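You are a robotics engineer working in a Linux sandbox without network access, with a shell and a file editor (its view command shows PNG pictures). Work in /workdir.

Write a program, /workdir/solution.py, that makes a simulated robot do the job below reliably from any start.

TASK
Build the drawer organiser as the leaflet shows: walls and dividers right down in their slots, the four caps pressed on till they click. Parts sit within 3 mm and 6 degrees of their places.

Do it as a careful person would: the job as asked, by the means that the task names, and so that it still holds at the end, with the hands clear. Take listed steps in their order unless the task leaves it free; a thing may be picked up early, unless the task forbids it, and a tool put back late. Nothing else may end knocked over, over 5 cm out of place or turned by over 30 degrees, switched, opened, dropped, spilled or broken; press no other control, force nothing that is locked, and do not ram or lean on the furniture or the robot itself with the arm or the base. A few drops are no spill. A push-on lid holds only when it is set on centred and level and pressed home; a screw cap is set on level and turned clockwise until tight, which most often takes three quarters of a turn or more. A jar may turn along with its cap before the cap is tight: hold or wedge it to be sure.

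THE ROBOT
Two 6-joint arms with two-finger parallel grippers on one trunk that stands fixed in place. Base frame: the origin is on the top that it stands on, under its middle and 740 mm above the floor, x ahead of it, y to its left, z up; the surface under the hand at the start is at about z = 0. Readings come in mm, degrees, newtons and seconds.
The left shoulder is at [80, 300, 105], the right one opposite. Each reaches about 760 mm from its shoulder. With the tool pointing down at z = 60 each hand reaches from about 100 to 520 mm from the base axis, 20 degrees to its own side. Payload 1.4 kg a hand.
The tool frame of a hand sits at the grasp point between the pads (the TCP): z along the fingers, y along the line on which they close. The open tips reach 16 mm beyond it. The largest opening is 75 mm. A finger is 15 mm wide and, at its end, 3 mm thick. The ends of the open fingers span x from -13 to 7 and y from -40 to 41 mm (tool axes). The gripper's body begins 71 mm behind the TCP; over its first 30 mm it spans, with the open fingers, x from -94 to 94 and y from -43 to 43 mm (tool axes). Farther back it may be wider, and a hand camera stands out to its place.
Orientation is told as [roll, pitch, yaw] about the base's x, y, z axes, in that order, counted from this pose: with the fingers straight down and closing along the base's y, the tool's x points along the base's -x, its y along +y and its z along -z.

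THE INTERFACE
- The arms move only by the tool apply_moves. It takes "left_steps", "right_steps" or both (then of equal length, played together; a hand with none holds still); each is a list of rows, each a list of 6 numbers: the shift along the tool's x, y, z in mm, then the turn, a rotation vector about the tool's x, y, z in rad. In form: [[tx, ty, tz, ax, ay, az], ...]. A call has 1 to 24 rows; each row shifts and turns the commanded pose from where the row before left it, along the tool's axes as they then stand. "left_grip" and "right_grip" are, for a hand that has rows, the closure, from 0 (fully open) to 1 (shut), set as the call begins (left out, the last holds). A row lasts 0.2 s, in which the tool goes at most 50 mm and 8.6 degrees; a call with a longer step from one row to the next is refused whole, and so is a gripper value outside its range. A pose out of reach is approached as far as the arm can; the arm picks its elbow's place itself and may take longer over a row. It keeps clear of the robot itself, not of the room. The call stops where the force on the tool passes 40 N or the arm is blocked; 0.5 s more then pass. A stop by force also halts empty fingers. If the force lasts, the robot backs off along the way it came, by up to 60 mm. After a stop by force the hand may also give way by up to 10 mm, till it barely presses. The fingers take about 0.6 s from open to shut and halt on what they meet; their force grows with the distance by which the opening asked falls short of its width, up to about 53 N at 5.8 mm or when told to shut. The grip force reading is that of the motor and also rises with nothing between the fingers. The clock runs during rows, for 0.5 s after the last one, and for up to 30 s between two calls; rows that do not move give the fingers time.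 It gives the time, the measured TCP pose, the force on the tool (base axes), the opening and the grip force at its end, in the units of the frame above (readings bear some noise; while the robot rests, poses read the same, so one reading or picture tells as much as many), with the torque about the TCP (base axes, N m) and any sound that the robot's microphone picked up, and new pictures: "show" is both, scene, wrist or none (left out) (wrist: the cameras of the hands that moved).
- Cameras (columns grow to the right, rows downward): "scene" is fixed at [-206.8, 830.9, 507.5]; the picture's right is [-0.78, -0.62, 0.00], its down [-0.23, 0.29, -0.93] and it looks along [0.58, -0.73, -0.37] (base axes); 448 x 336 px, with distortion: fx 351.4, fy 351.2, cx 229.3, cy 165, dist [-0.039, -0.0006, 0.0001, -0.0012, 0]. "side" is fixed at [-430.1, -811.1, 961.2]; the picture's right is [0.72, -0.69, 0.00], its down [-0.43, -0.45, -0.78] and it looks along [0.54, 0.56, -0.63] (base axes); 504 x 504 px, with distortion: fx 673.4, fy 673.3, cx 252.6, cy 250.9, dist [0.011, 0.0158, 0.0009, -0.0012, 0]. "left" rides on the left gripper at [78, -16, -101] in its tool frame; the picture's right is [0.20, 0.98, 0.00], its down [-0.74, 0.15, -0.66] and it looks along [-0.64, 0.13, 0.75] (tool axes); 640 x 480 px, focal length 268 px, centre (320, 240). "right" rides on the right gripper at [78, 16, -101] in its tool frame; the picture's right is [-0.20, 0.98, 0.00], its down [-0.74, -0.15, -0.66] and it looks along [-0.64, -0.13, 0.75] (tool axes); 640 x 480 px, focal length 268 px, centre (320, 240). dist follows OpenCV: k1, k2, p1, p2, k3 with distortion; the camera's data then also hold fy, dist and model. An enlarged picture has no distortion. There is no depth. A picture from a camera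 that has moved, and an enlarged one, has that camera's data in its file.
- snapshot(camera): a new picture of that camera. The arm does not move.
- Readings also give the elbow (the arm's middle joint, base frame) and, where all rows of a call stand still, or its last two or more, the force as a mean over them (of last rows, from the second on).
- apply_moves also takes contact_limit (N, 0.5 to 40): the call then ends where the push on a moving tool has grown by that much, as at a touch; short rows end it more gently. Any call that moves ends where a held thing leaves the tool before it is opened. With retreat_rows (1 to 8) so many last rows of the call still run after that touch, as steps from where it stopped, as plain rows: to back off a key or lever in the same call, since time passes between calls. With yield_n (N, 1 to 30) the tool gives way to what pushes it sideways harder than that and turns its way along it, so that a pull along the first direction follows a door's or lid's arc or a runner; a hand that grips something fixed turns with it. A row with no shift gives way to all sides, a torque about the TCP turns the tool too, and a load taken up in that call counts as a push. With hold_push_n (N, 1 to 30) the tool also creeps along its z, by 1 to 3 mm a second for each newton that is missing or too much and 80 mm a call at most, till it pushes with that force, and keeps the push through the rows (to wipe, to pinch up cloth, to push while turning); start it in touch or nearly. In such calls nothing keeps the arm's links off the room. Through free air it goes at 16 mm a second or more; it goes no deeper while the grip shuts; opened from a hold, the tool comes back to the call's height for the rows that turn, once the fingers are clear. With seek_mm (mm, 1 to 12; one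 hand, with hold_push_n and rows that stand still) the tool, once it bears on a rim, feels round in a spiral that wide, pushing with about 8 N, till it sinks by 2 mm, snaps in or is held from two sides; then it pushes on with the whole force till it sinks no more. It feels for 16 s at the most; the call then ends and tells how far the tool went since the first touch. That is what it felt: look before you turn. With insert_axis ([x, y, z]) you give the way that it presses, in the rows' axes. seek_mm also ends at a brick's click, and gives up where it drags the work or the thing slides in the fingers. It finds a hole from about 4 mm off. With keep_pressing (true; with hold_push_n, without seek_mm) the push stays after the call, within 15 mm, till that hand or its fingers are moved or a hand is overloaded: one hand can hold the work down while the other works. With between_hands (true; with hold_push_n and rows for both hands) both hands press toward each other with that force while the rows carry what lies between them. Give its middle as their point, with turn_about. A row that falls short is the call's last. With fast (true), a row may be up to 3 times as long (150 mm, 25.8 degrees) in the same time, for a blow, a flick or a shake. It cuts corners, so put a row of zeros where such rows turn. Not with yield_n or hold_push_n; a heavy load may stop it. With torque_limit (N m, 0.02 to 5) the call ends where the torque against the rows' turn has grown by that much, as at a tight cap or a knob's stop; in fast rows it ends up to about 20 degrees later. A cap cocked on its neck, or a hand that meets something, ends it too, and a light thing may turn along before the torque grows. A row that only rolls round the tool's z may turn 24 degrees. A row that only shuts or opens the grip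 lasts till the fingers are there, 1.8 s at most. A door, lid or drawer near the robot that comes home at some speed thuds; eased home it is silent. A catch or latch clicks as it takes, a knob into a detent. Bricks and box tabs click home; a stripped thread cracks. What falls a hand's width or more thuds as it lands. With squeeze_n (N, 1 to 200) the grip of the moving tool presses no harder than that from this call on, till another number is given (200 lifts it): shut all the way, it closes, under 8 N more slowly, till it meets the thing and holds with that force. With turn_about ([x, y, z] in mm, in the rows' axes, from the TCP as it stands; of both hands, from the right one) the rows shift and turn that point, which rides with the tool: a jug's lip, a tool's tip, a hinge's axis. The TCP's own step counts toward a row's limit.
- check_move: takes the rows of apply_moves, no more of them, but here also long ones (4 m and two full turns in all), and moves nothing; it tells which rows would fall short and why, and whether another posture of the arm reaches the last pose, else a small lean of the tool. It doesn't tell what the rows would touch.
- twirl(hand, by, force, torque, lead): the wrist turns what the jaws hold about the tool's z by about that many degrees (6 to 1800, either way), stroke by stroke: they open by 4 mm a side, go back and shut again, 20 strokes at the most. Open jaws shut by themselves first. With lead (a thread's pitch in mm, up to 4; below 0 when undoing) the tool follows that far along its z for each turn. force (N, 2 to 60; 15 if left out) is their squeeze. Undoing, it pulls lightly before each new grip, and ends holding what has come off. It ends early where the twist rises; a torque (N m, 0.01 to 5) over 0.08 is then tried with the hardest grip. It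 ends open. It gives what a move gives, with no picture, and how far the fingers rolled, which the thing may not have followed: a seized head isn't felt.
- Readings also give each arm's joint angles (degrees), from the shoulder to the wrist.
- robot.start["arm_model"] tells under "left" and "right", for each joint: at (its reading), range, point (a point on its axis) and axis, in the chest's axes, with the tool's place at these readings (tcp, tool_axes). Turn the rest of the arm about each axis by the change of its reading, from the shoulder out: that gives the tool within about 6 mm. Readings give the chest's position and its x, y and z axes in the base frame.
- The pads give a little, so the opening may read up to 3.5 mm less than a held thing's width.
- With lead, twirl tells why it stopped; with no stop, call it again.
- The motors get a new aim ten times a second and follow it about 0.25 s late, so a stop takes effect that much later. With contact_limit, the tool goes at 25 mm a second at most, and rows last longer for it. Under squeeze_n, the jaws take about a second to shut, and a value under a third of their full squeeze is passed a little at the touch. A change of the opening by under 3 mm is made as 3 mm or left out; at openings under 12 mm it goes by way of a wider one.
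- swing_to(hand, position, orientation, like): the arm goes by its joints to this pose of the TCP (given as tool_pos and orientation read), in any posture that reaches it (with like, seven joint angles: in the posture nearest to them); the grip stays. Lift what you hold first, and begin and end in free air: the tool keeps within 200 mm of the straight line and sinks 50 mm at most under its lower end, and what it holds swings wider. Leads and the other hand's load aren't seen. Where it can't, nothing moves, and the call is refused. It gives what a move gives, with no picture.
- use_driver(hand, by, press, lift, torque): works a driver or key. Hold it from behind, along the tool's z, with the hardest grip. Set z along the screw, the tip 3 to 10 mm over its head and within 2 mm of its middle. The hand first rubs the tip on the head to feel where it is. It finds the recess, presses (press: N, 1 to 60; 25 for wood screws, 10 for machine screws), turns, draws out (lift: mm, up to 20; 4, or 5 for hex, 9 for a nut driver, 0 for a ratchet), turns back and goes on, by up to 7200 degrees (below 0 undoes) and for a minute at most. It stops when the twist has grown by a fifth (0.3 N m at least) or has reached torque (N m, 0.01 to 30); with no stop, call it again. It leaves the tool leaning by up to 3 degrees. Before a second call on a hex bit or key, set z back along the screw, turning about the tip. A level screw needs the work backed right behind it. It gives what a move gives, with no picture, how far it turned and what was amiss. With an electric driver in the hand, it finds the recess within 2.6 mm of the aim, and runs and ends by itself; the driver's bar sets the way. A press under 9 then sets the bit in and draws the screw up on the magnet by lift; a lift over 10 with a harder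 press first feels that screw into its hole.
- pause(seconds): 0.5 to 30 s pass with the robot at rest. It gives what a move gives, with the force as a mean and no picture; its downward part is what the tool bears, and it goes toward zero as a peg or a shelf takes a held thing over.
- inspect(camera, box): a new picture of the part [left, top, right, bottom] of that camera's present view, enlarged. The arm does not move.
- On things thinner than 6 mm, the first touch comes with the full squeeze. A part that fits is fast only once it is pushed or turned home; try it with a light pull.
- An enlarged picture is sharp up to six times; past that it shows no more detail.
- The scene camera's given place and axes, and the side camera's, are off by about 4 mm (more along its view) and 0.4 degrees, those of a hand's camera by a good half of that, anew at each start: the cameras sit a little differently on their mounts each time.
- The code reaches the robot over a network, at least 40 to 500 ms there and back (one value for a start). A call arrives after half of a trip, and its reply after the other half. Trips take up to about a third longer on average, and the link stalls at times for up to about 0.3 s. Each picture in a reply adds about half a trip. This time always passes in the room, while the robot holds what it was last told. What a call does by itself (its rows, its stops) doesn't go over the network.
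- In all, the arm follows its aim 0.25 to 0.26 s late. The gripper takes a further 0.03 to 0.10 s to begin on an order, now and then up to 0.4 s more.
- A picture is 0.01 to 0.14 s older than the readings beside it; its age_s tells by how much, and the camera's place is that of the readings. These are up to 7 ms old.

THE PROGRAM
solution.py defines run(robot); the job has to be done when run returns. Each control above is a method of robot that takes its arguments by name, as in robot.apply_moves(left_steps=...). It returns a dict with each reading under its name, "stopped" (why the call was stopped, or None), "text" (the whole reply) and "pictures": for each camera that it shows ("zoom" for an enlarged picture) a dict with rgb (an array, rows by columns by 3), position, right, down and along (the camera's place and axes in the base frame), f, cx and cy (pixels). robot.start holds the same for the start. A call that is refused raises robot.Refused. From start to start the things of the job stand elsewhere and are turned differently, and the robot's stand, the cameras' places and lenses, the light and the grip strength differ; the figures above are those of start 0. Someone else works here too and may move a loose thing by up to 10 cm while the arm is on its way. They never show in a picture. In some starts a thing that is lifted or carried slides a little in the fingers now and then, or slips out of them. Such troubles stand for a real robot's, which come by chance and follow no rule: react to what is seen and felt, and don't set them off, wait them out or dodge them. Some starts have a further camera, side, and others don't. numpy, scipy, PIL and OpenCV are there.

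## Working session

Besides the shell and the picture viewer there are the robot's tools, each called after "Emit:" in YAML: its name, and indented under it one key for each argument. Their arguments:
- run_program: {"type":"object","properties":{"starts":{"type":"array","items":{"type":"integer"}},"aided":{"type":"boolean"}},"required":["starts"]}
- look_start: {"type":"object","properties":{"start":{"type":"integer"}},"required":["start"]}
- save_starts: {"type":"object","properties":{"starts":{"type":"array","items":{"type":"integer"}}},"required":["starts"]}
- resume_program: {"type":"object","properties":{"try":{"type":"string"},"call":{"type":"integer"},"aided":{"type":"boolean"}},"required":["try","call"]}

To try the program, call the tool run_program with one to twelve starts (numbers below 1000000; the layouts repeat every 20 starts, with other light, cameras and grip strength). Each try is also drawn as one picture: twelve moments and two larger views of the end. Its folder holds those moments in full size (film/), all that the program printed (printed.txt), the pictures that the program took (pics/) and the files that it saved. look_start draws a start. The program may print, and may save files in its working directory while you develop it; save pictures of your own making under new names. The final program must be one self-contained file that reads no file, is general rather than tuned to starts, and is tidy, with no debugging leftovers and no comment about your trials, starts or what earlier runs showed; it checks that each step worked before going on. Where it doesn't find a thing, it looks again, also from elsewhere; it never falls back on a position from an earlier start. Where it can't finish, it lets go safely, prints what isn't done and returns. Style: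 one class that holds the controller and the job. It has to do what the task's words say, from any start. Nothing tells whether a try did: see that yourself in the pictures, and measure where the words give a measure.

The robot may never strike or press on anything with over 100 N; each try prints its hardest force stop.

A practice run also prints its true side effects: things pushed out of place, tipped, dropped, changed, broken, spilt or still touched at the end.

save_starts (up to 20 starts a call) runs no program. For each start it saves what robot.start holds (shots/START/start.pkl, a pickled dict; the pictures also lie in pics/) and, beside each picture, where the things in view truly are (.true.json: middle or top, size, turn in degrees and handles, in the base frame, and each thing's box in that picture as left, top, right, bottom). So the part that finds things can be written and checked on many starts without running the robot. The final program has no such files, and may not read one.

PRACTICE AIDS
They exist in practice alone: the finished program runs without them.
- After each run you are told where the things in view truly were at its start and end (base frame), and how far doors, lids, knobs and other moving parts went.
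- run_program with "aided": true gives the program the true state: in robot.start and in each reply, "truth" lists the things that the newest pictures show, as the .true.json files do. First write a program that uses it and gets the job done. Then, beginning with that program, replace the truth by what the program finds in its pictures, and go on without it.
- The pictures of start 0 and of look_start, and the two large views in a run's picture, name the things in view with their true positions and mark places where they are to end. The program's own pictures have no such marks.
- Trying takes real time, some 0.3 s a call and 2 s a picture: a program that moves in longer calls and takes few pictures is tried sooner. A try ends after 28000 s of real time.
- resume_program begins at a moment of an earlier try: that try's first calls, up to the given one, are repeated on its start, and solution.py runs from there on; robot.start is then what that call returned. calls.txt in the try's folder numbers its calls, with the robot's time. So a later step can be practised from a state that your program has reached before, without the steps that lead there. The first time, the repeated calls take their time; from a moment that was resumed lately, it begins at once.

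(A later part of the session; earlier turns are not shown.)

```bash
cd /workdir/dev/src; cat f_motion.py h_plan.py i_insert.py
```

```text
    # -----------------------------------------------------------------------------------------
    # Moving

    def send(self, hand, commands=(), still=0, opening=None, **options):
        """Plays commanded poses, then some still rows; returns whether all of it ran."""
        arm = self.arms[hand]
        path = [arm.command]
        for goal in commands:
            start, step = path[-1], untwist(inverse(path[-1]) @ goal)
            count = int(max(norm(step[:3]) / 45, norm(step[3:]) / .14)) + 1
            path.extend(start @ twist(np.outer(np.arange(1, count + 1) / count, step)))
        path = np.array(path + path[-1:] * still)
        rows = untwist(inverse(path[:-1]) @ path[1:])
        if opening is not None:
            options[hand + "_grip"] = float(np.clip(1 - opening / 75, 0, 1))
        for first in range(0, len(rows), 24):
            reply = self.robot.apply_moves(**{hand + "_steps": rows[first:first + 24].tolist()}, **options)
            self.take_readings(reply)
            if reply["stopped"] or "out of reach" in reply["text"]:
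                arm.command = tool_reading(reply, hand)
                return False
        arm.command = path[-1]
        return True

    def take_readings(self, reply):
        self.reply = reply
        self.snaps += "snap" in reply["text"]
        for hand, arm in self.arms.items():
            self.note_joints(hand, solve_joints(hand, tool_reading(reply, hand)))
            arm.opening = reply[hand + "_grip_width"]

    def send_joints(self, hand, joints, **options):
        return self.send(hand, links(hand, np.clip(joints, JOINT_LOW, JOINT_HIGH))[-1], **options)

    def line(self, hand, goal, pace=15, **options):
        """Moves the tool straight to goal, by pace mm a row."""
        start = self.tool(hand)
        step = untwist(inverse(start) @ goal)
        count = int(max(norm(step[:3]), 200 * norm(step[3:])) / pace) + 1
        joints = self.joints_for(hand, start @ twist(np.outer(np.arange(1, count + 1) / count, step)))
        joints += FRICTION * np.tanh((joints - self.arms[hand].joints) / .3)
        reached = np.cumprod(joint_room(joints) > min(-3, joint_room(self.arms[hand].joints) - 3)) > 0
        return reached[0] and self.send_joints(hand, joints[reached], **options) and reached[-1]

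    def miss(self, hand, goal, points):
        """How far points, given in the tool's frame, are from where the pose goal puts them."""
        return carry(self.tool(hand), points) - carry(goal, points)

    def settle(self, hand, goal, points, sideways=.5, upright=1.5, tries=5):
        """Works against the joints' friction until the points are near enough to their aims."""
        arm = self.arms[hand]
        for _ in range(tries):
            miss = self.miss(hand, goal, points)
            if norm(miss[:, :2]).max() < sideways and np.abs(miss[:, 2]).max() < upright:
                return True
            aim = self.joints_for(hand, goal)
            lead = np.clip(solve_joints(hand, arm.command) - arm.joints, -.8, .8)
            way = np.sign(aim - arm.joints) * (np.abs(aim - arm.joints) > .12)
            lead += way * np.maximum(0, FRICTION / 2 - way * lead)
            if not self.send_joints(hand, [aim + lead]):
                break
        return False

    def room(self, *without, bottom=True, built=False):
        """Everything on the table but these parts; if built, with the organiser at its full size."""
        return make_room([(SITE if built else self.assembly, self.bottom())] * bottom + [(ROBOT, EYE), *self.racks, *self.fixtures,
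                          *((part.shape, part.pose) for part in self.parts
                            if part.state == "loose" and not any(part is other for other in without))])

    def bulk(self, hand, opening):
        """Spheres round the hand and what it holds."""
        spheres, part = hand_spheres(hand, opening), self.arms[hand].part
        if part:
            points = carry(part.hold, part.shape.points[::2])
            spheres = np.vstack([spheres, np.c_[points, np.ones(len(points))]])
        return spheres

    def body(self, hand, bare=False):
        """Spheres round this arm's links and hand as they stand and, unless bare, what it holds."""
        frames = self.frames(hand)
        corners = np.array([frame[:3, 3] for frame in frames[1:5]])
        bones = np.linspace(corners[:-1], corners[1:], 7).reshape(-1, 3)
        spheres = (hand_spheres if bare else self.bulk)(hand, self.arms[hand].opening)
        return np.vstack([np.c_[bones, np.full(len(bones), 42)],
                          np.c_[carry(frames[-1], spheres[:, :3]), spheres[:, 3]]])

    def route(self, hand, goal, opening):
        """A path of joint angles to goal that keeps clear of everything known, or None."""
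        start, room, other = self.arms[hand].joints, self.room(), self.body(OTHER[hand])
        spheres = self.bulk(hand, max(opening, self.arms[hand].opening))
        errors, foot = self.joint_errors(hand, goal), self.foot(hand)
        wrist = np.array([(0, 0, z, 45) for z in (0, 40, 80)])
        forearm = np.array([(0, 0, z, 42) for z in np.linspace(0, FOREARM, 7)])

        def gaps(joints):
            frames = links(hand, joints + errors)
            tools = foot @ frames[-1]
            return (tools, (carry(tools, spheres[:, :3])[..., 2] - spheres[:, 3]).min(1),
                    np.min([clearance(room, tools, spheres, enough=20),
                            clearance(room, foot @ frames[4], wrist, enough=20),
                            sphere_gaps(other, tools, spheres),
                            sphere_gaps(other, foot @ frames[2], forearm)], 0))

        def path_through(corners):
            path = []
            for a, b in zip(corners, corners[1:]):
                count = int(np.abs((b - a) * [1.6, 1.6, 1.3, 1, 1, .7]).max() / 1.5) + 1
                path.extend(a + np.outer(np.arange(1, count + 1) / count, b - a))

        ends, end_heights, end_gaps = gaps(np.array([start, goal]))
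        raise_by = np.array([0, -1, 0, 0, 0, 0])
        plans = [[start + a * raise_by, goal + b * raise_by]
                 for a, b in sorted(product((0, 7, 15, 26), repeat=2), key=sum)]
        for _ in range(150):
            a, b = (end + self.random.uniform(4, 24) * raise_by
                    + self.random.normal(size=6) * [2, 3, 5, 5, 3, 3] for end in (start, goal))
            between = (a + b) / 2 + self.random.normal(size=6) * [12, 8, 12, 12, 12, 25] + 8 * raise_by
            plans.append(list(np.clip([a, between, b], JOINT_LOW + 3, JOINT_HIGH - 3)))
        for floor, plan in product((CLUTTER + 18, 0), plans):
            path = path_through([start, *plan, goal])
            for stride in (6, 1):
                tools, height, gap = gaps(path[::stride])
                away = norm(tools[:, None, :3, 3] - ends[:, :3, 3]) + 2 * angle_between(tools[:, None], ends)
                beyond = np.maximum(away - 60, 0)
                if ((gap < np.minimum(16, (end_gaps - 1.5 + .2 * beyond).min(1))).any()
                        or (height < np.minimum(floor, (end_heights - 2 + .4 * beyond).min(1))).any()):
                    break
            else:
                return path
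        return None

    def travel(self, hand, goal, opening=None):
        """Goes to these joint angles by a free path; the other arm makes way if it is empty."""
        arm = self.arms[hand]
        if np.abs(goal - REST * MIRROR[hand]).max() > 1 and not self.arms[OTHER[hand]].part:
            self.rest(OTHER[hand])
        path = self.route(hand, goal, opening or arm.opening) if joint_room(goal) > -1 else None
        if path is None:
            return False
        marks = [0]
        for index in range(len(path)):
            ramp = min(len(marks), 1 + (len(path) - index) // 3, 5)
            if index - marks[-1] >= ramp or index == len(path) - 1:
                marks.append(index)
        # Fingers that still reach round something don't move until they are away from it.
        late = opening is not None and min(clearance(self.room(), self.tool(hand)[None], hand_spheres(hand, width))[0]
                                           for width in (opening, arm.opening)) < 6
        if not self.send_joints(hand, path[marks[1:]], still=1, opening=None if late else opening):
            return False
        if late:
            self.send(hand, still=3, opening=opening)
        # What the joints miss by beyond their friction is an error in the reckoned command.
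        arm.command = links(hand, arm.joints - .85 * np.clip(arm.joints - goal, -.7, .7))[-1]
        return True

    def rest(self, hand):
        if np.abs(self.arms[hand].joints - REST * MIRROR[hand]).max() > 3:
            self.travel(hand, REST * MIRROR[hand])

    def press(self, hand, stages, point, **options):
        """Goes through stages of (pose, force, rows), leaning on the soft joints so as to push
        down with each force at point, which is given in the tool's frame."""
        path = [solve_joints(hand, self.arms[hand].command)]
        for goal, force, rows in stages:
            aim = self.joints_for(hand, goal)
            aim += FRICTION * np.tanh((aim - self.arms[hand].joints) / .3)
            levers = jacobian(self.frames(hand, aim), carry(goal, point[None])[0])[:3] / RAD / 1000
            step = aim + levers[2] * -force / STIFFNESS - path[-1]
            path.extend(path[-1] + np.outer(np.arange(1, rows + 1) / rows, step))
        return self.send_joints(hand, path[1:], **options)

    # -----------------------------------------------------------------------------------------
    # Planning the grips

    def leeway(self, hand, tools):
        """By how many degrees the joints keep within their ranges at these tool poses."""
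        offsets = self.state[self.arms[hand].slots][OFFSET]
        return joint_room(solve_joints(hand, inverse(self.foot(hand)) @ tools) - offsets)

    def effort(self, hand, kind, poses, grasps, room, rise, care=1.0):
        """What each grasp costs with the part in each pose, from which it is to rise that far.
        Grasps without room to come, grip and go cost infinitely much."""
        tools = (poses[:, None] @ grasps).reshape(-1, 4, 4)
        width = np.tile(widths(kind, grasps), len(poses))
        index = np.flatnonzero(tools[:, 2, 2] < .1)
        tools, width = tools[index], width[index]
        leeway, gap = np.full((2, len(index)), 40.0)
        for step in (EYE, shift(z=rise), pose(position=STAND_OFF * way_out(tools))):
            keep = leeway > 6 * care
            leeway[keep] = np.minimum(leeway[keep], self.leeway(hand, (step @ tools)[keep]))
        for size, (back, spare) in product(np.unique(width), ((0, 0), (0, 10), (10, 10), (22, 10), (38, 10))):
            keep = (leeway > 6 * care) & (gap > 1.8 * care) & (width == size)
            away = pose(position=back * way_out(tools[keep])) @ tools[keep]
            gap[keep] = np.minimum(gap[keep], clearance(room, away, hand_spheres(hand, size + spare), enough=12))
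        tilt = np.degrees(np.arccos(np.clip(-tools[:, 2, 2], -1, 1)))
        cost = np.full(len(poses) * len(grasps), np.inf)
        cost[index] = np.where((leeway > 6 * care) & (gap > 1.8 * care),
                               (tilt / 45) ** 2 + 6 / np.maximum(leeway, 1) + 3 / np.maximum(gap, .5), np.inf)
        return cost.reshape(len(poses), len(grasps))

    def seat_effort(self, hand, kind, place, grasps, room, care=1.0):
        """The same for putting the part in, each way round that it fits."""
        seats = self.bottom() @ place @ ALIKE[kind] @ shift(z=4 * (kind == "cap"))
        return 1.5 * self.effort(hand, kind, seats, grasps, room, MOUTHS[kind][0] + 14, care)

    def resting_poses(self, kind, room, count=70):
        """Poses in which the part can stand free on the table or on the bare bottom."""
        draw = self.random.uniform
        poses = np.vstack([shift(draw(170, 560, 600), draw(-330, 330, 600)),
                           self.bottom() @ shift(draw(-95, 95, 60), draw(-60, 60, 60), 12)])
        poses = self.random.permutation(poses @ turn("z", draw(-180, 180, len(poses))))
        ends = FEET[kind][:, 0]
        space = np.array([(x, 0, 28, 25) for x in np.linspace(ends[0], ends[-1], 7)])
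        return poses[clearance(room, poses, space, False) > 2][:count] @ shift(z=-FEET[kind][0, 2])

    def plan(self, part, place, care=1.0):
        """The cheapest way to get a part to its place: a hand, its grasp, and that hand's next move."""
        kind, room, grasps = part.kind, self.room(part), GRASPS[part.kind]
        holder = [hand for hand, arm in self.arms.items() if arm.part is part]
        if holder:
            starts, care = [(holder[0], inverse(part.hold)[None], np.zeros(1))], .3
        else:
            starts = []
            for hand in SIDE:
                cost = self.effort(hand, kind, part.pose[None], grasps.poses, room, STAND_OFF, care)[0]
                cost += grasps.cost + self.random.uniform(0, 2, len(cost)) * part.failures
                if np.isfinite(cost).any():
                    starts.append((hand, grasps.poses[np.isfinite(cost)], cost[np.isfinite(cost)]))
        plans = [Record(cost=np.inf, move=None)]

        def offer(move, hand, holds, costs, goals):
            goal, hold = np.unravel_index(costs.argmin(), costs.shape)
            plans.append(Record(cost=costs[goal, hold], move=move, hand=hand, grasp=holds[hold], goal=goals[goal]))

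        def cheapest():
            return min(plans, key=lambda plan: plan.cost)

        for hand, holds, costs in starts:
            offer("put", hand, holds, costs + self.seat_effort(hand, kind, place, holds, room, care)
                  + 3 * part.failures * bool(holder), place @ ALIKE[kind])
        if not starts or cheapest().cost < SET_DOWN + (2 if holder else 5):
            return cheapest()
        remain = {hand: grasps.cost + self.seat_effort(hand, kind, place, grasps.poses, room).min(0)
                  for hand in SIDE}
        rests = self.resting_poses(kind, room)
        if kind in SMALL and len(rests):
            at_rest = {hand: self.effort(hand, kind, rests, grasps.poses, room, STAND_OFF) for hand in SIDE}
            onward = SET_DOWN + np.min([(at_rest[hand] + np.minimum(remain[hand], DETOUR)).min(1)
                                        for hand in SIDE], 0)[:, None]
            for hand, holds, costs in starts:
                offer("set down", hand, holds,
                      costs + self.effort(hand, kind, rests, holds, room, 25, care) + onward, rests)
            remain = {hand: np.minimum(remain[hand], grasps.cost + (at_rest[hand] + onward).min(0))
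                      for hand in SIDE}
        if cheapest().cost > HANDOVER + (3 if holder else 6):
            plans += [self.plan_handover(kind, *start, remain[OTHER[start[0]]], room) for start in starts]
        if not np.isfinite(cheapest().cost) and np.isfinite(list(remain.values())).any():
            # No one handover will do: pass it over for a good grip, to be passed back.
            remain = np.where(grasps.cost < 1, DETOUR + grasps.cost, np.inf)
            plans += [self.plan_handover(kind, *start, remain, room) for start in starts]
        return cheapest()

    def plan_handover(self, kind, giver, holds, costs, remain, room):
        """The cheapest way to pass the part to the other hand, for each grasp of which remain is left."""
        taker, grasps, best = OTHER[giver], GRASPS[kind].poses, Record(cost=np.inf, move=None)
        first, second = (index.ravel() for index in np.meshgrid(
            np.argsort(costs)[:24], np.flatnonzero(np.isfinite(remain))))
        across = inverse(holds[first]) @ grasps[second]
        gap = np.where(across[:, 2, 2] < .75, 15.0, 0)
        for size, other in set(zip(widths(kind, holds[first]), widths(kind, grasps[second]))):
            pairs = (widths(kind, holds[first]) == size) & (widths(kind, grasps[second]) == other)
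            for back, (gives, takes) in [(0, (0, 0)), *product((0, 8, 20), ((0, 1), (1, 0)))]:
                keep = pairs & (gap > 2.5)
                moved = shift(z=back * gives) @ across[keep] @ shift(z=-back * takes)
                gap[keep] = np.minimum(gap[keep], sphere_gaps(hand_spheres(giver, size + 12 * gives), moved,
                                                              hand_spheres(taker, other + 12 * takes)))
        pair_cost = np.where(gap > 2.5, HANDOVER + costs[first] + remain[second] + 10 / np.maximum(gap, 1), np.inf)
        pairs = np.flatnonzero(np.isfinite(pair_cost))
        if not len(pairs):
            return best
        tools = pose(Rotation.random(9000, random_state=self.random).as_matrix(),
                     self.random.uniform((240, -130, 120), (470, 130, 260), (9000, 3)))
        tools, ease = self.in_the_air(giver, tools, room)
        for pair in pairs[np.argsort(pair_cost[pairs] + self.random.uniform(0, 1, len(pairs)))[:60]]:
            if pair_cost[pair] < best.cost:
                takers, cost = self.in_the_air(taker, tools @ across[pair], room, ease)
                part = carry(takers @ inverse(grasps[second[pair]]), SHAPES[kind].points[::4])
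                cost = np.where(part[..., 2].min(1) > CLUTTER + 20, cost + pair_cost[pair], np.inf)
                if len(cost) and cost.min() < best.cost:
                    best = Record(cost=cost.min(), move="hand over", hand=giver, grasp=holds[first[pair]],
                                  goal=takers[cost.argmin()] @ inverse(grasps[second[pair]]),
                                  next_grasp=grasps[second[pair]], gap=gap[pair])
        return best

    def in_the_air(self, hand, tools, room, cost=0):
        """Those tool poses that suit a handover, and cost with theirs added."""
        back = tools @ shift(z=-STAND_OFF)
        leeway = np.minimum(self.leeway(hand, tools), self.leeway(hand, back))
        keep, spheres = leeway > 8, hand_spheres(hand, 40)
        keep[keep] = clearance(make_room([]), tools[keep], spheres, enough=200) > CLUTTER + 15
        keep[keep] = clearance(room, back[keep], spheres) > 20
        return tools[keep], (cost + 12 / np.maximum(leeway, 1) + tools[:, 2, 3] / 500)[keep]

    # -----------------------------------------------------------------------------------------
    # Putting a held part in its place

    def feet(self, hand, place):
        """How far the held part's feet are from their seats, in the place's axes."""
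        part = self.arms[hand].part
        now = inverse(self.bottom() @ place) @ self.tool(hand) @ part.hold
        return carry(now, FEET[part.kind]) - FEET[part.kind]

    def enter(self, hand, place, height, aside):
        """Tries once to get past the mouth at this height; walls lean in with one edge first."""
        part = self.arms[hand].part
        mouth = self.bottom() @ place @ shift(*aside, height)
        feet, back = carry(part.hold, FEET[part.kind]), inverse(part.hold)
        leaning = "wall" in part.kind and height == MOUTHS[part.kind][0]
        if leaning:
            def at(side, degrees, ahead, z):
                return (mouth @ shift(0, side * (3 + ahead), z) @ turn("x", -side * degrees)
                        @ shift(y=-3 * side) @ back)

            side = max((1, -1), key=lambda side: joint_room(self.joints_for(hand, at(side, LEAN, 0, 0))))
            over = at(side, LEAN, -2.5, 4)
            stages = [(at(side, LEAN, -2.5, -5), 0, 4), (at(side, LEAN, 3, -6), 0, 4),
                      (at(side, 0, 3, -7), 0, 5), (at(side, 0, 0, -12), 0, 3)]
        else:
            over = shift(z=3.5) @ mouth @ back
            stages = [(shift(z=-2) @ mouth @ back, 0, 3), (shift(z=-10) @ mouth @ back, 0, 3)]
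        if not self.line(hand, shift(z=1) @ over, pace=6):
            return False
        self.settle(hand, over, feet, 1 if leaning else .6)
        say("over", self.feet(hand, place))
        self.press(hand, stages, feet.mean(0))
        say("in", self.robot.n, self.feet(hand, place))
        return self.feet(hand, place)[:, 2].max() < height - (3.8 if part.kind in SMALL else 6.5)

    def lower(self, hand, place, goal):
        """Lowers the part in its slot step by step; returns whether it got down to this height."""
        part = self.arms[hand].part
        seat, point = self.bottom() @ place, carry(part.hold, FEET[part.kind]).mean(0)
        lowest, stuck = np.inf, 0
        while stuck < 2:
            feet = self.feet(hand, place)
            say("lower", self.robot.n, feet, stuck)
            if feet[:, 2].max() < goal + 3.5:
                return True
            if np.abs(feet[:, :2]).max() > 6 or np.ptp(feet[:, 2]) > 7:
                return False
            height = feet[:, 2].mean()
            stuck, lowest = (0, height) if height < lowest - 4.5 else (stuck + 1, lowest)
            step = seat @ shift(z=max(height - 11, goal or -4))
            if not self.press(hand, [(step @ inverse(part.hold), 0, 4)], point):
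                return False
        return False

    def insert(self, hand, place, attempt):
        """Takes the held part through each mouth down to its seat; returns whether it is there."""
        mouths = MOUTHS[self.arms[hand].part.kind]
        for height, below in zip(mouths, (*mouths[1:], None)):
            for aside in np.roll(DITHER, -3 * attempt, 0)[:3 if height < mouths[0] else 2]:
                if self.enter(hand, place, height, aside):
                    break
            else:
                return False
            if not self.lower(hand, place, below + 6 if below else 0):
                return False
        return True
```

```bash
cd /workdir/dev/src; cat g_look.py
```

```text
    # -----------------------------------------------------------------------------------------
    # Looking

    def camera(self, hand):
        return self.tool(hand) @ self.mount(hand)

    def view(self, hand, points=None):
        """A picture from this hand, enlarged round the points if they fill little of it."""
        camera = self.camera(hand)
        half = 320
        if points is not None:
            pixels, depth = project(Record(pose=camera, focal=268, centre=np.array([320, 240])), points)
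            sharpest = max(56, 19000 / depth.min())
            low, high = np.clip([pixels.min(0), pixels.max(0)], 0, [640, 480])
            half = 4 * int(np.ceil(max(sharpest, *((high - low) / [2, 1.5] + 8)) / 4))
        if half < 260:
            size = np.array([half, half * 3 // 4])
            middle = np.clip(np.int32((low + high) / 2), size, [640, 480] - size)
            box = np.r_[middle - size, middle + size].tolist()
            picture = self.robot.inspect(camera=hand, box=box)["pictures"]["zoom"]
        else:
            picture = self.robot.snapshot(camera=hand)["pictures"][hand]
        view = make_view(picture, camera, hand, self.arms[hand].opening, self.arms[hand].tint)
        arms = np.vstack([self.body(hand)[:14], self.body(OTHER[hand], True)])
        mask_out(view, arms, np.inf if points is None else depth.max() - 14)
        return view

    def outlooks(self, hand, spots, slants, distances):
        """Random joint angles from which the camera looks at the spots, so many degrees from
        straight down; with each, the way to the camera and how many of the spots are hidden."""
        def spin(axis, low, high):
            return turn(axis, self.random.uniform(low, high, 4000))

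        target = spots.mean(0)
        cameras = (shift(*target) @ spin("z", -180, 180) @ spin("y", *slants)
                   @ shift(z=self.random.uniform(*distances, 4000)) @ spin("z", -180, 180)
                   @ DOWN @ spin("x", -32, -12) @ spin("y", -25, 25))
        tools = cameras @ inverse(self.mount(hand))
        joints = self.joints_for(hand, tools)
        keep, spheres = (joint_room(joints) > 8) & (tools[:, 2, 2] < -.35), self.bulk(hand, 0)
        keep[keep] = clearance(self.room(), tools[keep], spheres) > 22
        keep[keep] = clearance(make_room([]), tools[keep], spheres, enough=200) > CLUTTER + 22
        eyes = cameras[keep, None, :3, 3]
        unseen = hidden(self.room(*self.near(target, 25)), eyes, spots)
        if self.arms[OTHER[hand]].part:
            other = self.body(OTHER[hand])
            unseen |= behind_spheres(self.body(OTHER[hand], True), eyes, spots)
            crowded = sphere_gaps(np.vstack([other, other - [0, 0, 70, 0]])[::2], tools[keep], spheres[::2]) < 35
            unseen = unseen + 99 * crowded[:, None]
        return joints[keep], eyes[:, 0] - target, unseen.sum(1)

    def go_to_see(self, hand, target, others=(), hurry=1, distance=160):
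        """Takes the hand to a clear view of target, from another side than the other views."""
        spots = target + [(0, 0, 14), (9, 9, 0), (9, -9, 0), (-9, 9, 0), (-9, -9, 0)]
        joints, ways, cost = self.outlooks(hand, spots, (10, 55), (distance, distance + 140))
        cost = cost + norm(ways) / 100 + hurry * norm(joints - self.arms[hand].joints) / 120
        for view in others:
            way = view.pose[:3, 3] - target
            cost += 10 * np.maximum(ways @ way / norm(way) / norm(ways) - .6, 0)
        return any(self.travel(hand, joints[index], 0) for index in np.argsort(cost)[:3])

    def witness(self, hand):
        """Takes the other hand to where it sees the held part across this hand's line of sight."""
        part, tool = self.arms[hand].part, self.tool(hand)
        spots = carry(tool @ part.hold, np.vstack([FEET[part.kind], FEET[part.kind] + [0, 0, 5], part.shape.middle]))
        joints, ways, cost = self.outlooks(OTHER[hand], spots, (40, 80), (160, 520))
        sight = self.camera(hand)[:3, 3] - spots.mean(0)
        cost = (cost + norm(ways) / 200 + 6 * (ways @ sight / norm(sight) / norm(ways)) ** 2
                - 1.5 * np.abs(ways @ tool[:3, 1]) / norm(ways))
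        say("witness", np.sort(cost)[:1], ways[np.argsort(cost)[:1]])
        return any(cost[index] < 50 and self.travel(OTHER[hand], joints[index], 0) for index in np.argsort(cost)[:3])

    def near(self, point, distance):
        return [part for part in self.parts if part.state == "loose"
                and norm(middle_of(part.shape, part.pose) - point) < distance]

    def look_at(self, target, radius, earlier=(), count=3):
        """Close views of a ball round target from several sides."""
        views = []
        for hand in sorted(SIDE, key=lambda hand: -target[1] * SIDE[hand]) * 2:
            while (len(views) < count and not self.arms[hand].part
                   and self.go_to_see(hand, target, [*earlier, *views], 1, 130 + radius)):
                views.append(self.view(hand, target + radius * COMPASS))
        return views

    def blockers(self, part=None):
        """The (shape, pose) pairs that can hide a part."""
        return [(self.assembly, self.bottom()), *self.racks,
                *((other.shape, other.pose) for other in self.parts
                  if other.state == "loose" and other is not part)]

    def follow_bottom(self, hand, just_seen=False):
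        """Calibrates by a new view from this hand, looking wider and wider for a bottom that was
        moved; returns the view, or None."""
        before, view = self.doubt.copy(), self.view(hand)
        for distance, degrees in ((0, 0) if just_seen else (1, .4), (5, 2), (20, 6), (50, 15)):
            self.unsettle(distance, degrees)
            start = self.state[-3:].copy()
            fit, matched = self.calibrate([view])
            if matched:
                say("plate", hand, float(fit.quality), fit.count, distance, self.state[-3:] - start)
                shot(self, [view], [(self.assembly, self.bottom())] + self.in_hands(), "plate")
                return view
            self.doubt = before.copy()
        say("NO PLATE", hand, float(fit.quality), fit.count)
        shot(self, [view], [(self.assembly, self.bottom())] + self.in_hands(), "noplate")
        return None

    def over_bottom(self, point):
        return (np.abs(carry(inverse(self.bottom()), point[None])[0, :2]) < [150, 115]).all()

    # -----------------------------------------------------------------------------------------
    # Finding things

    def get_bearings(self):
        """Finds the bottom, and from views of it each arm's errors and each camera's tint."""
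        self.fixtures, found = [(UNSEEN, EYE)], False
        for hand, arm in self.arms.items():
            tints, views = [], []
            for index in range(20):
                if len(views) == 11:
                    break
                if found and index >= len(CALIBRATION_POSES):
                    target = self.bottom()[:3, 3] + self.random.uniform(-1, 1, 3) * [60, 60, 0]
                    arrived = self.go_to_see(hand, target, views[-1:], -2 * (index % 2))
                else:
                    arrived = self.travel(hand, CALIBRATION_POSES[index % len(CALIBRATION_POSES)] * MIRROR[hand], 0)
                if not arrived:
                    continue
                view = self.view(hand)
                tints.append(table_colours(view))
                rough = None if found else self.spot_bottom(view)
                if rough is not None:
                    self.place_bottom(hand, rough)
                if (found or rough is not None) and self.calibrate([view])[1]:
                    found = True
                    views.append(view)
            if len(views) < 4:
                raise RuntimeError("the bottom was not found")
            arm.tint = np.median(np.vstack(tints[:len(CALIBRATION_POSES)]), 0)

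    def look_round(self, jitter=0):
        return [self.view(hand) for hand, joints in product(SIDE, OVERVIEW_POSES)
                if not self.arms[hand].part
                and self.travel(hand, joints * MIRROR[hand] + self.random.uniform(-1, 1, 6) * jitter, 0)]

    def find_racks(self, views):
        """Finds the racks with their panels, and the leaflet; returns whether the racks are sure."""
        pieces, fits = [(SHAPES["bottom"], self.bottom())], {}
        for index in (1, 0, 1, 0):
            if index not in fits:
                fit = find_rack(views, *RACKS[index], make_room(pieces), self.random)
                say("rack", float(fit.quality), fit.pose[:3, 3])
                if fit.quality > .45:
                    fits[index] = fit
                    pieces.append((block_shape([(-120, -110, 0), (120, 110, 60)]), fit.pose))
        if len(fits) < 2:
            return False
        for index, (rack, load) in enumerate(RACKS):
            self.racks.append((rack, fits[index].pose))
            self.parts += [make_part(kind, fits[index].pose @ T) for kind, T in load]
        leaflet = find_leaflet(views, self.random)
        self.fixtures = [] if leaflet is None else [(STAND, leaflet)]
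        return True

    def in_rack(self, part):
        """Whether the part is a panel that stands between a rack's holders."""
        return part.state == "loose" and any(
            kind == part.kind and (np.abs((inverse(T @ slot) @ part.pose)[:3, 3]) < [40, 8, 5]).all()
            for (_, T), (_, load) in zip(self.racks, RACKS) for kind, slot in load)

    def follow_racks(self, views):
        """Finds a rack anew that has been moved, and with it what lies on it."""
        for index, (rack, T) in enumerate(self.racks):
            low, high = rack.solids[0]
            riders = [part for part in self.parts if part.state == "loose" and (np.abs(
                middle_of(part.shape, inverse(T) @ part.pose) - (low + high) / 2) < (high - low) / 2)[:2].all()]
            slots = [(SHAPES[kind], slot) for kind, slot in RACKS[index][1]
                     if any(apart(part.shape, part.pose, T @ slot @ ALIKE[kind]).min() < 12
                            for part in riders if part.kind == kind)]
            shape = joined([(rack, EYE), *slots])
            still = locate(views, shape, T, doubts(3, 3, 1.5, .3, .3, 1))
            if still.count > 300 and still.quality < .4:
                fit = locate(views, shape, T, doubts(20, 20, .5, .1, .1, 6))
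                say("rack again", float(still.quality), float(fit.quality), fit.count, fit.pose[:3, 3] - T[:3, 3])
                if fit.quality > max(.45, still.quality + .2):
                    self.racks[index] = rack, fit.pose
                    for part in riders:
                        part.pose = fit.pose @ inverse(T) @ part.pose
            else: say("rack still", float(still.quality), still.count)

    def examine(self, part, T, quick=False):
        """The best fit of a part near the pose T, from up to three rounds of views, or None."""
        kind, shape, earlier, best = part.kind, part.shape, [], None
        for _ in range(3):
            views = self.look_at(middle_of(shape, T), shape.radius + 20, earlier)
            if not views:
                break
            if part.failures:
                self.follow_racks(views)
            others = self.blockers(part)
            fit = (find_small(views, kind, middle_of(shape, T), others, self.random) if kind in SMALL
                   else find_panel(views, kind, [T], others, self.random))
            fit.sure = fit.quality > (.68 if kind in SMALL else .55) and fit.margin > 20
            say("examine", kind, middle_of(shape, fit.pose), "q", float(fit.quality), "mg", float(fit.margin), "col", float(fit.colour), "tilt", float(np.degrees(np.arccos(fit.pose[2, 2]))))
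            shot(self, views, [(shape, fit.pose)], "examine", T, others)
            if fit.colour < .5:
                break
            if best is None or (fit.sure, fit.quality) > (best.sure, best.quality):
                best, T = fit, fit.pose
            if fit.sure or quick:
                break
            earlier = views
        return best if best and best.quality > (.3 if kind == "cap" else .45) else None

    def find_lost(self, kind, views):
        """Finds the lost parts of this kind in views of the whole table."""
        shape, lost, doubtful = SHAPES[kind], self.all_of(kind, "lost"), []

        def claimed(T, gap):
            room = make_room([(shape, self.whereabouts(part)) for part in self.all_of(kind, "loose", "placed")])
            return gaps_at(room, middle_of(shape, T[None]))[0] < gap

        def add(fit):
            if lost and not claimed(fit.pose, 2):
                part = lost.pop(0)
                part.state, part.pose, part.sure = "loose", fit.pose, fit.sure

        for part in lost:
            part.sought = True
        if kind in SMALL:
            guesses = [shift(*spot - shape.middle) for spot in find_spots(views, kind, self.room())]
        else:
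            seats = [self.bottom() @ place @ shift(z=z) for _, place in self.open_places([kind]) for z in (0, 30)]
            fit = find_panel(views, kind, [lost[0].pose, *seats], self.blockers(), self.random)
            say("panel", kind, middle_of(shape, fit.pose), float(fit.quality), float(fit.colour))
            shot(self, views, [(shape, fit.pose)], "panel", lost[0].pose, self.blockers())
            guesses = [fit.pose]
        for T in guesses:
            if lost and not claimed(T, 9 if kind in SMALL else 0):
                fit = self.examine(lost[0], T, kind == "cap")
                if fit and (fit.sure or kind == "cap" and fit.colour > .7):
                    add(fit)
                elif fit:
                    doubtful.append(fit)
        for fit in sorted(doubtful, key=lambda fit: -fit.quality):
            add(fit)

    def all_of(self, kind, *states):
        return [part for part in self.parts if part.kind == kind and part.state in states]

    def whereabouts(self, part):
        for hand, arm in self.arms.items():
            if arm.part is part:
                return self.tool(hand) @ part.hold
        return self.bottom() @ part.place if part.state == "placed" else part.pose

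    def survey(self):
        """Finds the racks, the leaflet, the posts and the caps."""
        for jitter in (0, 6, 10):
            views = self.look_round(jitter)
            if self.find_racks(views):
                break
        else:
            raise RuntimeError("the racks were not found")
        for kind in SMALL:
            self.parts += [make_part(kind, self.bottom(), "lost") for _ in PLACES[kind]]
            self.find_lost(kind, views)

    def sight(self, hand, part):
        """Corrects a part's pose from the hand that is about to grip it; returns whether it shows."""
        shape, T = part.shape, self.whereabouts(part)
        views, others = [self.view(hand, carry(T, shape.points))], self.blockers(part)
        if part.state == "held":
            views.append(of_held(self.view(OTHER[hand], carry(T, shape.points))))
            spread = doubts(1.5, 1.5, 1.5, 1, 1, 1)
        elif part.kind in SMALL:
            spread = doubts(1.5, 1.5, .7, 1.5, 1.5, 2)
        else:
            spread = doubts(2, 2, .4, .7, .2, .5, T)
        fit = locate(views, shape, T, spread, others)
        say("sight", part.kind, hand, "q", float(fit.quality), fit.count, deg(untwist(fit.pose @ inverse(T), carry(T, shape.middle[None])[0])))
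        shot(self, views, [(shape, fit.pose)], "sight", T, others)
        seen = fit.quality > .5 and fit.count > 15
        part.pose = fit.pose if seen else T
        return seen

    def check_hold(self, hand, witnessed):
        """Corrects the held part's pose in the hand, allowing for it having slid between the pads;
        returns whether that pose is sure."""
        part, hands = self.arms[hand].part, [hand, OTHER[hand]][:1 + witnessed]
        views = [self.view(each, carry(self.whereabouts(part), part.shape.points)) for each in hands]
        if witnessed and self.over_bottom(self.whereabouts(part)[:3, 3]):
            self.calibrate(views[1:])
        views[0] = of_held(views[0])
        views[0].pose, tool, others = self.camera(hand), self.tool(hand), self.blockers()
        T = tool @ part.hold
        if witnessed:
            spread = doubts(1, .7, 1, .6, 2 if part.kind in SMALL else .5, .6, tool)
        else:
            spread = doubts(.6, .6, .5, .6, 2 if part.kind in SMALL else .4, .6, tool) / (1 + 2 * part.checked)
        fit = firm = refine(views, part.shape, T, spread, others, (10, 8, 6, 4, 3, 2, 2))
        for scale in (1, 3.5):
            slid = locate(views, part.shape, fit.pose, doubts(4 * scale, .4, 4 * scale, .3, 6 * scale, .3, tool), others)
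            if (slid.quality > fit.quality + (.03 if witnessed else .08)
                    and apart(part.shape, slid.pose, fit.pose) > 1
                    and gaps_at(make_room([(part.shape, slid.pose)]), carry(tool, PAD)).min() < 2):
                fit = slid
            if fit.quality > .6:
                break
        say("hold", len(views), float(firm.quality), float(slid.quality), fit.count, "mv", float(apart(part.shape, slid.pose, firm.pose)), "SLID" * int(fit is not firm), deg(untwist(inverse(tool) @ fit.pose @ inverse(part.hold), part.hold[:3, 3])))
        shot(self, views, [(part.shape, fit.pose)], "hold", T, others)
        if fit.quality > .45:
            part.hold, part.checked = inverse(tool) @ fit.pose, True
        return fit.quality > .45 and (witnessed or fit is firm)

    def check_seat(self, part, views):
        """The fit of a placed part, which may stand too high in its slot."""
        seat = self.bottom() @ part.place
        others = [(SHAPES["bottom"], self.bottom())] + [
            (other.shape, self.whereabouts(other)) for other in self.parts
            if other is not part and other.state != "lost"]
        pitch = 3 if part.kind in SMALL else .4
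        firm = refine(views, part.shape, seat, doubts(.7, .7, 1, 1, pitch, .4, seat), others, (4, 3, 2, 2))
        high = locate(views, part.shape, shift(z=4) @ seat, doubts(1, 1, 6, 1, pitch + 2, .5, seat), others)
        fit = high if high.quality > firm.quality + .12 else firm
        fit.heights = (carry(inverse(seat) @ fit.pose, FEET[part.kind]) - FEET[part.kind])[:, 2]
        say("seat", part.kind, float(firm.quality), float(high.quality), fit.count, fit.heights)
        return fit
```

```bash
cd /workdir/dev/src; sed -n 1,270p j_job.py
```

```text
    # -----------------------------------------------------------------------------------------
    # Gripping and letting go

    def holding(self, hand):
        """Whether the hand still has its part; one that it has lost is marked so."""
        arm, part = self.arms[hand], self.arms[hand].part
        if part and abs(arm.opening + .9 - widths(part.kind, inverse(part.hold))) > 2.5:
            say("LOST", part.kind, float(arm.opening), middle_of(part.shape, self.whereabouts(part)))
            part.pose, part.state, part.sought = self.whereabouts(part), "lost", False
            arm.part, self.shaken = None, True
            self.line(hand, shift(z=STAND_OFF) @ self.tool(hand), pace=7)
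        return arm.part is not None

    def free_opening(self, hand, tools, width, most, room):
        """The opening, up to most over this width, that leaves the fingers space on both sides."""
        return width + max(range(11, most + 1, 3), key=lambda spare: spare / 100 + min(
            spare / 2, clearance(room, tools, hand_spheres(hand, width + spare), False).min()))

    def grip(self, hand, part, grasp):
        """Closes the hand on a loose part, or on one in the other hand; returns whether it has it."""
        arm, width, loose = self.arms[hand], widths(part.kind, grasp), part.state == "loose"
        expected = self.whereabouts(part)
        goal = expected @ grasp
        way = way_out(goal) if loose else -goal[:3, 2]
        back = pose(position=np.outer((0, 10, 22, STAND_OFF), way)) @ goal
        opening = self.free_opening(hand, back, width, 20 if loose else 11, self.room(part))
        if not self.travel(hand, self.joints_for(hand, back[-1]), opening):
            return False
        if not loose and not self.holding(OTHER[hand]):
            return False
        if not self.sight(hand, part) and not part.failures:
            part.sure = False
            return False
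        if apart(part.shape, part.pose, expected) > 7:
            return False
        goal, tip = part.pose @ grasp, np.array([[0, 0, 12]])
        if self.line(hand, shift(*way * 16) @ goal, pace=10):
            self.settle(hand, shift(*way * 16) @ goal, tip, 2, 3)
            if self.line(hand, goal, pace=6):
                self.settle(hand, goal, tip, 1, .8)
                say("grip miss", self.miss(hand, goal, tip))
                self.send(hand, still=6, opening=0)
        say("width", float(arm.opening))
        hold = inverse(self.tool(hand)) @ part.pose
        if abs(arm.opening + .9 - width) > 1:
            self.let_go(hand, part, hold)
            part.sure = False
            return False
        arm.part, part.state, part.hold, part.checked = part, "held", squared(hold, part.shape), False
        return True

    def retreat(self, hand, part, hold, ways):
        """Tool poses along the first of these ways that the arm can follow freely, up to where
        the fingers can shut clear of the part."""
        tool, room, options = self.tool(hand), self.room(part), []
        own, ajar = make_room([(part.shape, tool @ hold)]), hand_spheres(hand, widths(part.kind, inverse(hold)) + 11)
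        for way in ways:
            steps = pose(position=np.outer(np.arange(0, 100, 6), way)) @ tool
            steps = steps[:7 + clearance(own, steps[6:], hand_spheres(hand, 0), False, 10).argmax()]
            ease = min(3, self.leeway(hand, steps).min() - 2, clearance(room, steps[2:], ajar).min(),
                       clearance(own, steps[2:], ajar).min())
            options.append((ease - len(options) / 10, steps))
        return max(options, key=lambda option: option[0])[1]

    def let_go(self, hand, part, hold):
        """Takes the strain off the joints, opens and draws back until the part is left behind.
        Unless the other hand has it, the fingers then shut to feel that it hasn't come along."""
        arm, passed = self.arms[hand], self.arms[OTHER[hand]].part is part
        self.send_joints(hand, [arm.joints])
        arm.part, tool = None, self.tool(hand)
        fan = tool @ turn("y", (0, 25, -25, 50, -50, 70, -70)) @ inverse(tool)
        steps = self.retreat(hand, part, hold, [-tool[:3, 2]] if passed else fan[:, :3, :3] @ way_out(tool))
        opening = self.free_opening(hand, steps, widths(part.kind, inverse(hold)),
                                    11 if passed else 32, self.room(part))
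        self.send(hand, still=3, opening=opening)
        for further in (0, 2, 4):
            self.line(hand, shift(*further * (steps[1] - steps[0])[:3, 3]) @ steps[-1], pace=7, still=1)
            if passed or self.send(hand, still=4, opening=0) and arm.opening < 3:
                return
            say("CAME ALONG", float(arm.opening))
            self.shaken = True
            self.send(hand, still=4, opening=opening)

    def pick_up(self, hand, part, grasp):
        if not self.grip(hand, part, grasp):
            return False
        points, rise = carry(part.pose, part.shape.points), STAND_OFF
        if self.over_bottom(points.mean(0)) and part.kind != "post":
            rise = max(rise, CLUTTER - points[:, 2].min())
        self.line(hand, shift(z=rise) @ self.tool(hand), pace=7, still=1)
        return True

    def bring(self, hand, T, spare=0):
        """Carries the held part to this pose, or up to spare higher; returns whether it got there."""
        goal = T @ inverse(self.arms[hand].part.hold)
        goal = shift(z=spare * (self.leeway(hand, shift(z=spare) @ goal) > 3)) @ goal
        arrived = self.travel(hand, self.joints_for(hand, goal))
        return self.holding(hand) and arrived

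    def set_down(self, hand, T):
        """Stands the held part free, to be gripped anew."""
        part = self.arms[hand].part
        if not (self.bring(hand, shift(z=20) @ T, 10) and self.check_hold(hand, self.witness(hand))):
            return False
        goal, feet = T @ inverse(part.hold), carry(part.hold, FEET[part.kind])
        if clearance(self.room(), goal[None], hand_spheres(hand, 36))[0] < 0:
            return False
        if not self.line(hand, shift(z=4) @ goal, pace=6):
            return False
        self.settle(hand, shift(z=3) @ goal, np.vstack([feet, feet + 60 * part.hold[:3, 2]]), 1.5, 1.5)
        self.press(hand, [(shift(z=-3) @ goal, 0, 5)], feet.mean(0))
        if not self.holding(hand):
            return False
        part.pose = shift(*self.miss(hand, goal, feet).mean(0) * [1, 1, 0]) @ T
        part.state, part.sure = "loose", True
        self.let_go(hand, part, part.hold)
        return True

    def lay_down(self, hand):
        """Lays the held part on a free spot of the table, however it then comes to rest."""
        part, draw, spheres = self.arms[hand].part, self.random.uniform, self.bulk(hand, 50)
        tools = (shift(draw(200, 500, 6000), draw(-400, 400, 6000)) @ turn("z", draw(-180, 180, 6000))
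                 @ turn("y", draw(-60, 40, 6000)) @ turn("x", draw(-60, 60, 6000)) @ DOWN)
        tools = shift(z=1 - clearance(make_room([]), tools, spheres, enough=200)) @ tools
        tools = tools[np.minimum(self.leeway(hand, tools), self.leeway(hand, shift(z=40) @ tools)) > 6]
        cost = middle_of(part.shape, tools @ part.hold)[:, 2] - clearance(self.room(built=True), tools, spheres, False, 60)
        for goal in tools[np.argsort(cost)[:8]]:
            if self.holding(hand) and self.travel(hand, self.joints_for(hand, shift(z=40) @ goal)):
                self.line(hand, goal, pace=6)
                break
        if self.holding(hand):
            part.pose, part.state, part.sure, part.failures = self.whereabouts(part), "loose", False, 1
            self.let_go(hand, part, part.hold)

    def hand_over(self, giver, T, grasp):
        part, taker = self.arms[giver].part, OTHER[giver]
        before = part.hold
        if not self.bring(giver, T):
            return False
        if not self.check_hold(giver, False):
            self.check_hold(giver, self.witness(giver))
        if not self.holding(giver) or apart(part.shape, part.hold, before) > 3:
            return False
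        if not self.grip(taker, part, grasp):
            return False
        self.let_go(giver, part, before)
        self.rest(giver)
        return True

    def take_aim(self, hand, careful):
        """Sees where the bottom and the held part are; returns whether both are sure."""
        if not careful and self.follow_bottom(hand) and self.check_hold(hand, False):
            return True
        witnessed = self.witness(hand)
        seen = witnessed and self.follow_bottom(OTHER[hand])
        seen = self.follow_bottom(hand, seen) or seen
        return bool(seen) and self.holding(hand) and self.check_hold(hand, witnessed)

    def put(self, hand, place):
        """Puts the held part into its place and lets go; returns whether it went in."""
        part, snaps = self.arms[hand].part, self.snaps
        above = place @ shift(z=MOUTHS[part.kind][0] + 12)
        for attempt in range(3):
            expected = self.bottom() @ above @ inverse(part.hold)
            if not self.bring(hand, self.bottom() @ above, 4 if part.kind in SMALL else 12):
                return False
            if not self.take_aim(hand, attempt or part.failures or part.kind in SMALL):
                return False
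            if apart(part.shape, self.bottom() @ above, expected @ part.hold) > 10:
                return False
            if self.insert(hand, place, attempt + 3 * part.failures) and self.holding(hand):
                self.let_go(hand, part, part.hold)
                self.note_placed(part, place)
                part.clicked = self.snaps > snaps
                return True
            self.shaken = True
            if not self.holding(hand):
                return False
            rise = above[2, 3] - place[2, 3] - self.feet(hand, place)[:, 2].min()
            self.send_joints(hand, [self.arms[hand].joints])
            self.line(hand, shift(z=rise) @ self.tool(hand), pace=4)
            if not self.holding(hand):
                return False
        return False

    def note_placed(self, part, place):
        """Adds a part to the assembly or, with no place, takes it out."""
        part.state, part.place = "loose" if place is None else "placed", place
        self.assembly = joined([(SHAPES["bottom"], EYE)] + [(other.shape, other.place) for other in self.parts
                                                            if other.state == "placed"])
        self.unsettle(.5, .2)

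    # -----------------------------------------------------------------------------------------
    # Working with shut fingertips

    def hover_over(self, top, way=np.zeros(3), room=None):
        """Takes a hand's shut fingertips over the point top, so that they can come down there and go
        on by way through the room. Returns the hand, its pose at top and the lowest point, or None."""
        draw = self.random.uniform
        turns = turn("z", draw(-180, 180, 4000)) @ turn("y", draw(-60, 35, 4000)) @ turn("x", draw(-30, 30, 4000)) @ DOWN
        tips = np.array([(x, y, 16) for x in (-6, 4.5) for y in (-2.5, 2.5)])
        shares = np.exp(-carry(turns, tips - tips.mean(0))[..., 2] / .6)
        shares /= shares.sum(1, keepdims=True)
        points = shares @ tips
        vague = (shares * norm(tips - points[:, None])).sum(1)
        tools, choices = shift(*top) @ turns @ pose(position=-points), []
        for hand in SIDE:
            keep = np.min([self.leeway(hand, shift(*step) @ tools) for step in (way, way * 0, (0, 0, 18))], 0) > 6
            for share in np.linspace(0, 1, 1 + int(norm(way) / 10)):
                keep[keep] = clearance(room if share else self.room(), shift(*share * way + [0, 0, 5]) @ tools[keep],
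                                       hand_spheres(hand, 0)) > 2
            for index in np.flatnonzero(keep)[:250]:
                levers = jacobian(self.frames(hand, self.joints_for(hand, tools[index])), top)[2] / RAD / 1000
                give = 30 * np.abs(levers / STIFFNESS)
                choices.append((give.max() + .3 * norm(give) + .5 * vague[index], hand, index))
        for cost, hand, index in sorted(choices)[:3]:
            if self.travel(hand, self.joints_for(hand, shift(z=16) @ tools[index]), 0):
                say("tip", hand, float(cost), float(vague[index]))
                return hand, tools[index], points[index]
        return None

    def push_home(self, part, spot, forces):
        """Presses on a spot of a placed part, harder and harder until it clicks."""
        before, snaps = self.bottom(), self.snaps
        part.pushes += 1
        reach = self.hover_over(carry(before @ part.place, spot[None])[0])
        if reach is None:
            return
        hand, goal, point = reach
        self.follow_bottom(hand)
        goal = self.bottom() @ inverse(before) @ goal
        if self.line(hand, shift(z=4) @ goal, pace=5):
            self.settle(hand, shift(z=4) @ goal, point[None], 1, 2)
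            self.press(hand, [(goal, 3, 3)], point)
            for force in forces:
                if self.snaps > snaps or not self.press(hand, [(goal, force, 4 if force < 30 else 1)], point):
                    break
                say("push", hand, force, self.miss(hand, goal, point[None]), np.array(self.reply[hand + "_force"]))
            self.press(hand, [(goal, 0, 4)], point)
        self.line(hand, shift(z=25) @ goal, pace=6)
        part.clicked |= self.snaps > snaps

    def press_cap(self, cap):
        self.push_home(cap, np.r_[2 * DITHER[cap.pushes], 10], (18, 27, 36, 44))

    def free_ways(self, shape, T, room, longest):
        """Random ways along which a thing can slide without meeting anything."""
        draw, spheres = self.random.uniform, dots(shape)
        ways = (turn("z", draw(0, 360, 900)) @ shift(15 * (longest / 15) ** draw(0, 1, 900)))[:, :3, 3]
        least = min(clearance(room, shift(z=3) @ T[None], spheres, False)[0] - 1, 2)
        for share in np.linspace(1, 0, int(longest / 12), endpoint=False):
            ways = ways[clearance(room, pose(position=share * ways + [0, 0, 3]) @ T, spheres, False, 3) > least]
        return ways[:70]

    def slide(self, shape, T, way, room):
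        """Pushes a thing along from behind; returns the way that it seems to have gone, or None if
        no hand could get at it."""
        middle, ahead = middle_of(shape, T), way / norm(way)
        middle[2] = min(middle[2], carry(T, shape.points)[:, 2].min() + 8)
        behind = middle - np.outer(np.arange(220), ahead)
        gaps = gaps_at(make_room([(shape, T)]), behind)
        touch, start = (behind[np.flatnonzero(gaps < gap).max(initial=0)] for gap in (3, 13))
        reach = self.hover_over(start - [0, 0, 3], touch - start + way, room)
        if reach is None:
            return None
        hand, goal, point = reach[0], shift(z=3) @ reach[1], reach[2][None]
        length, asked, gone = norm(touch - start + way), 0, 0
        if self.line(hand, goal, pace=5):
            self.settle(hand, goal, point, 2, 1)
```

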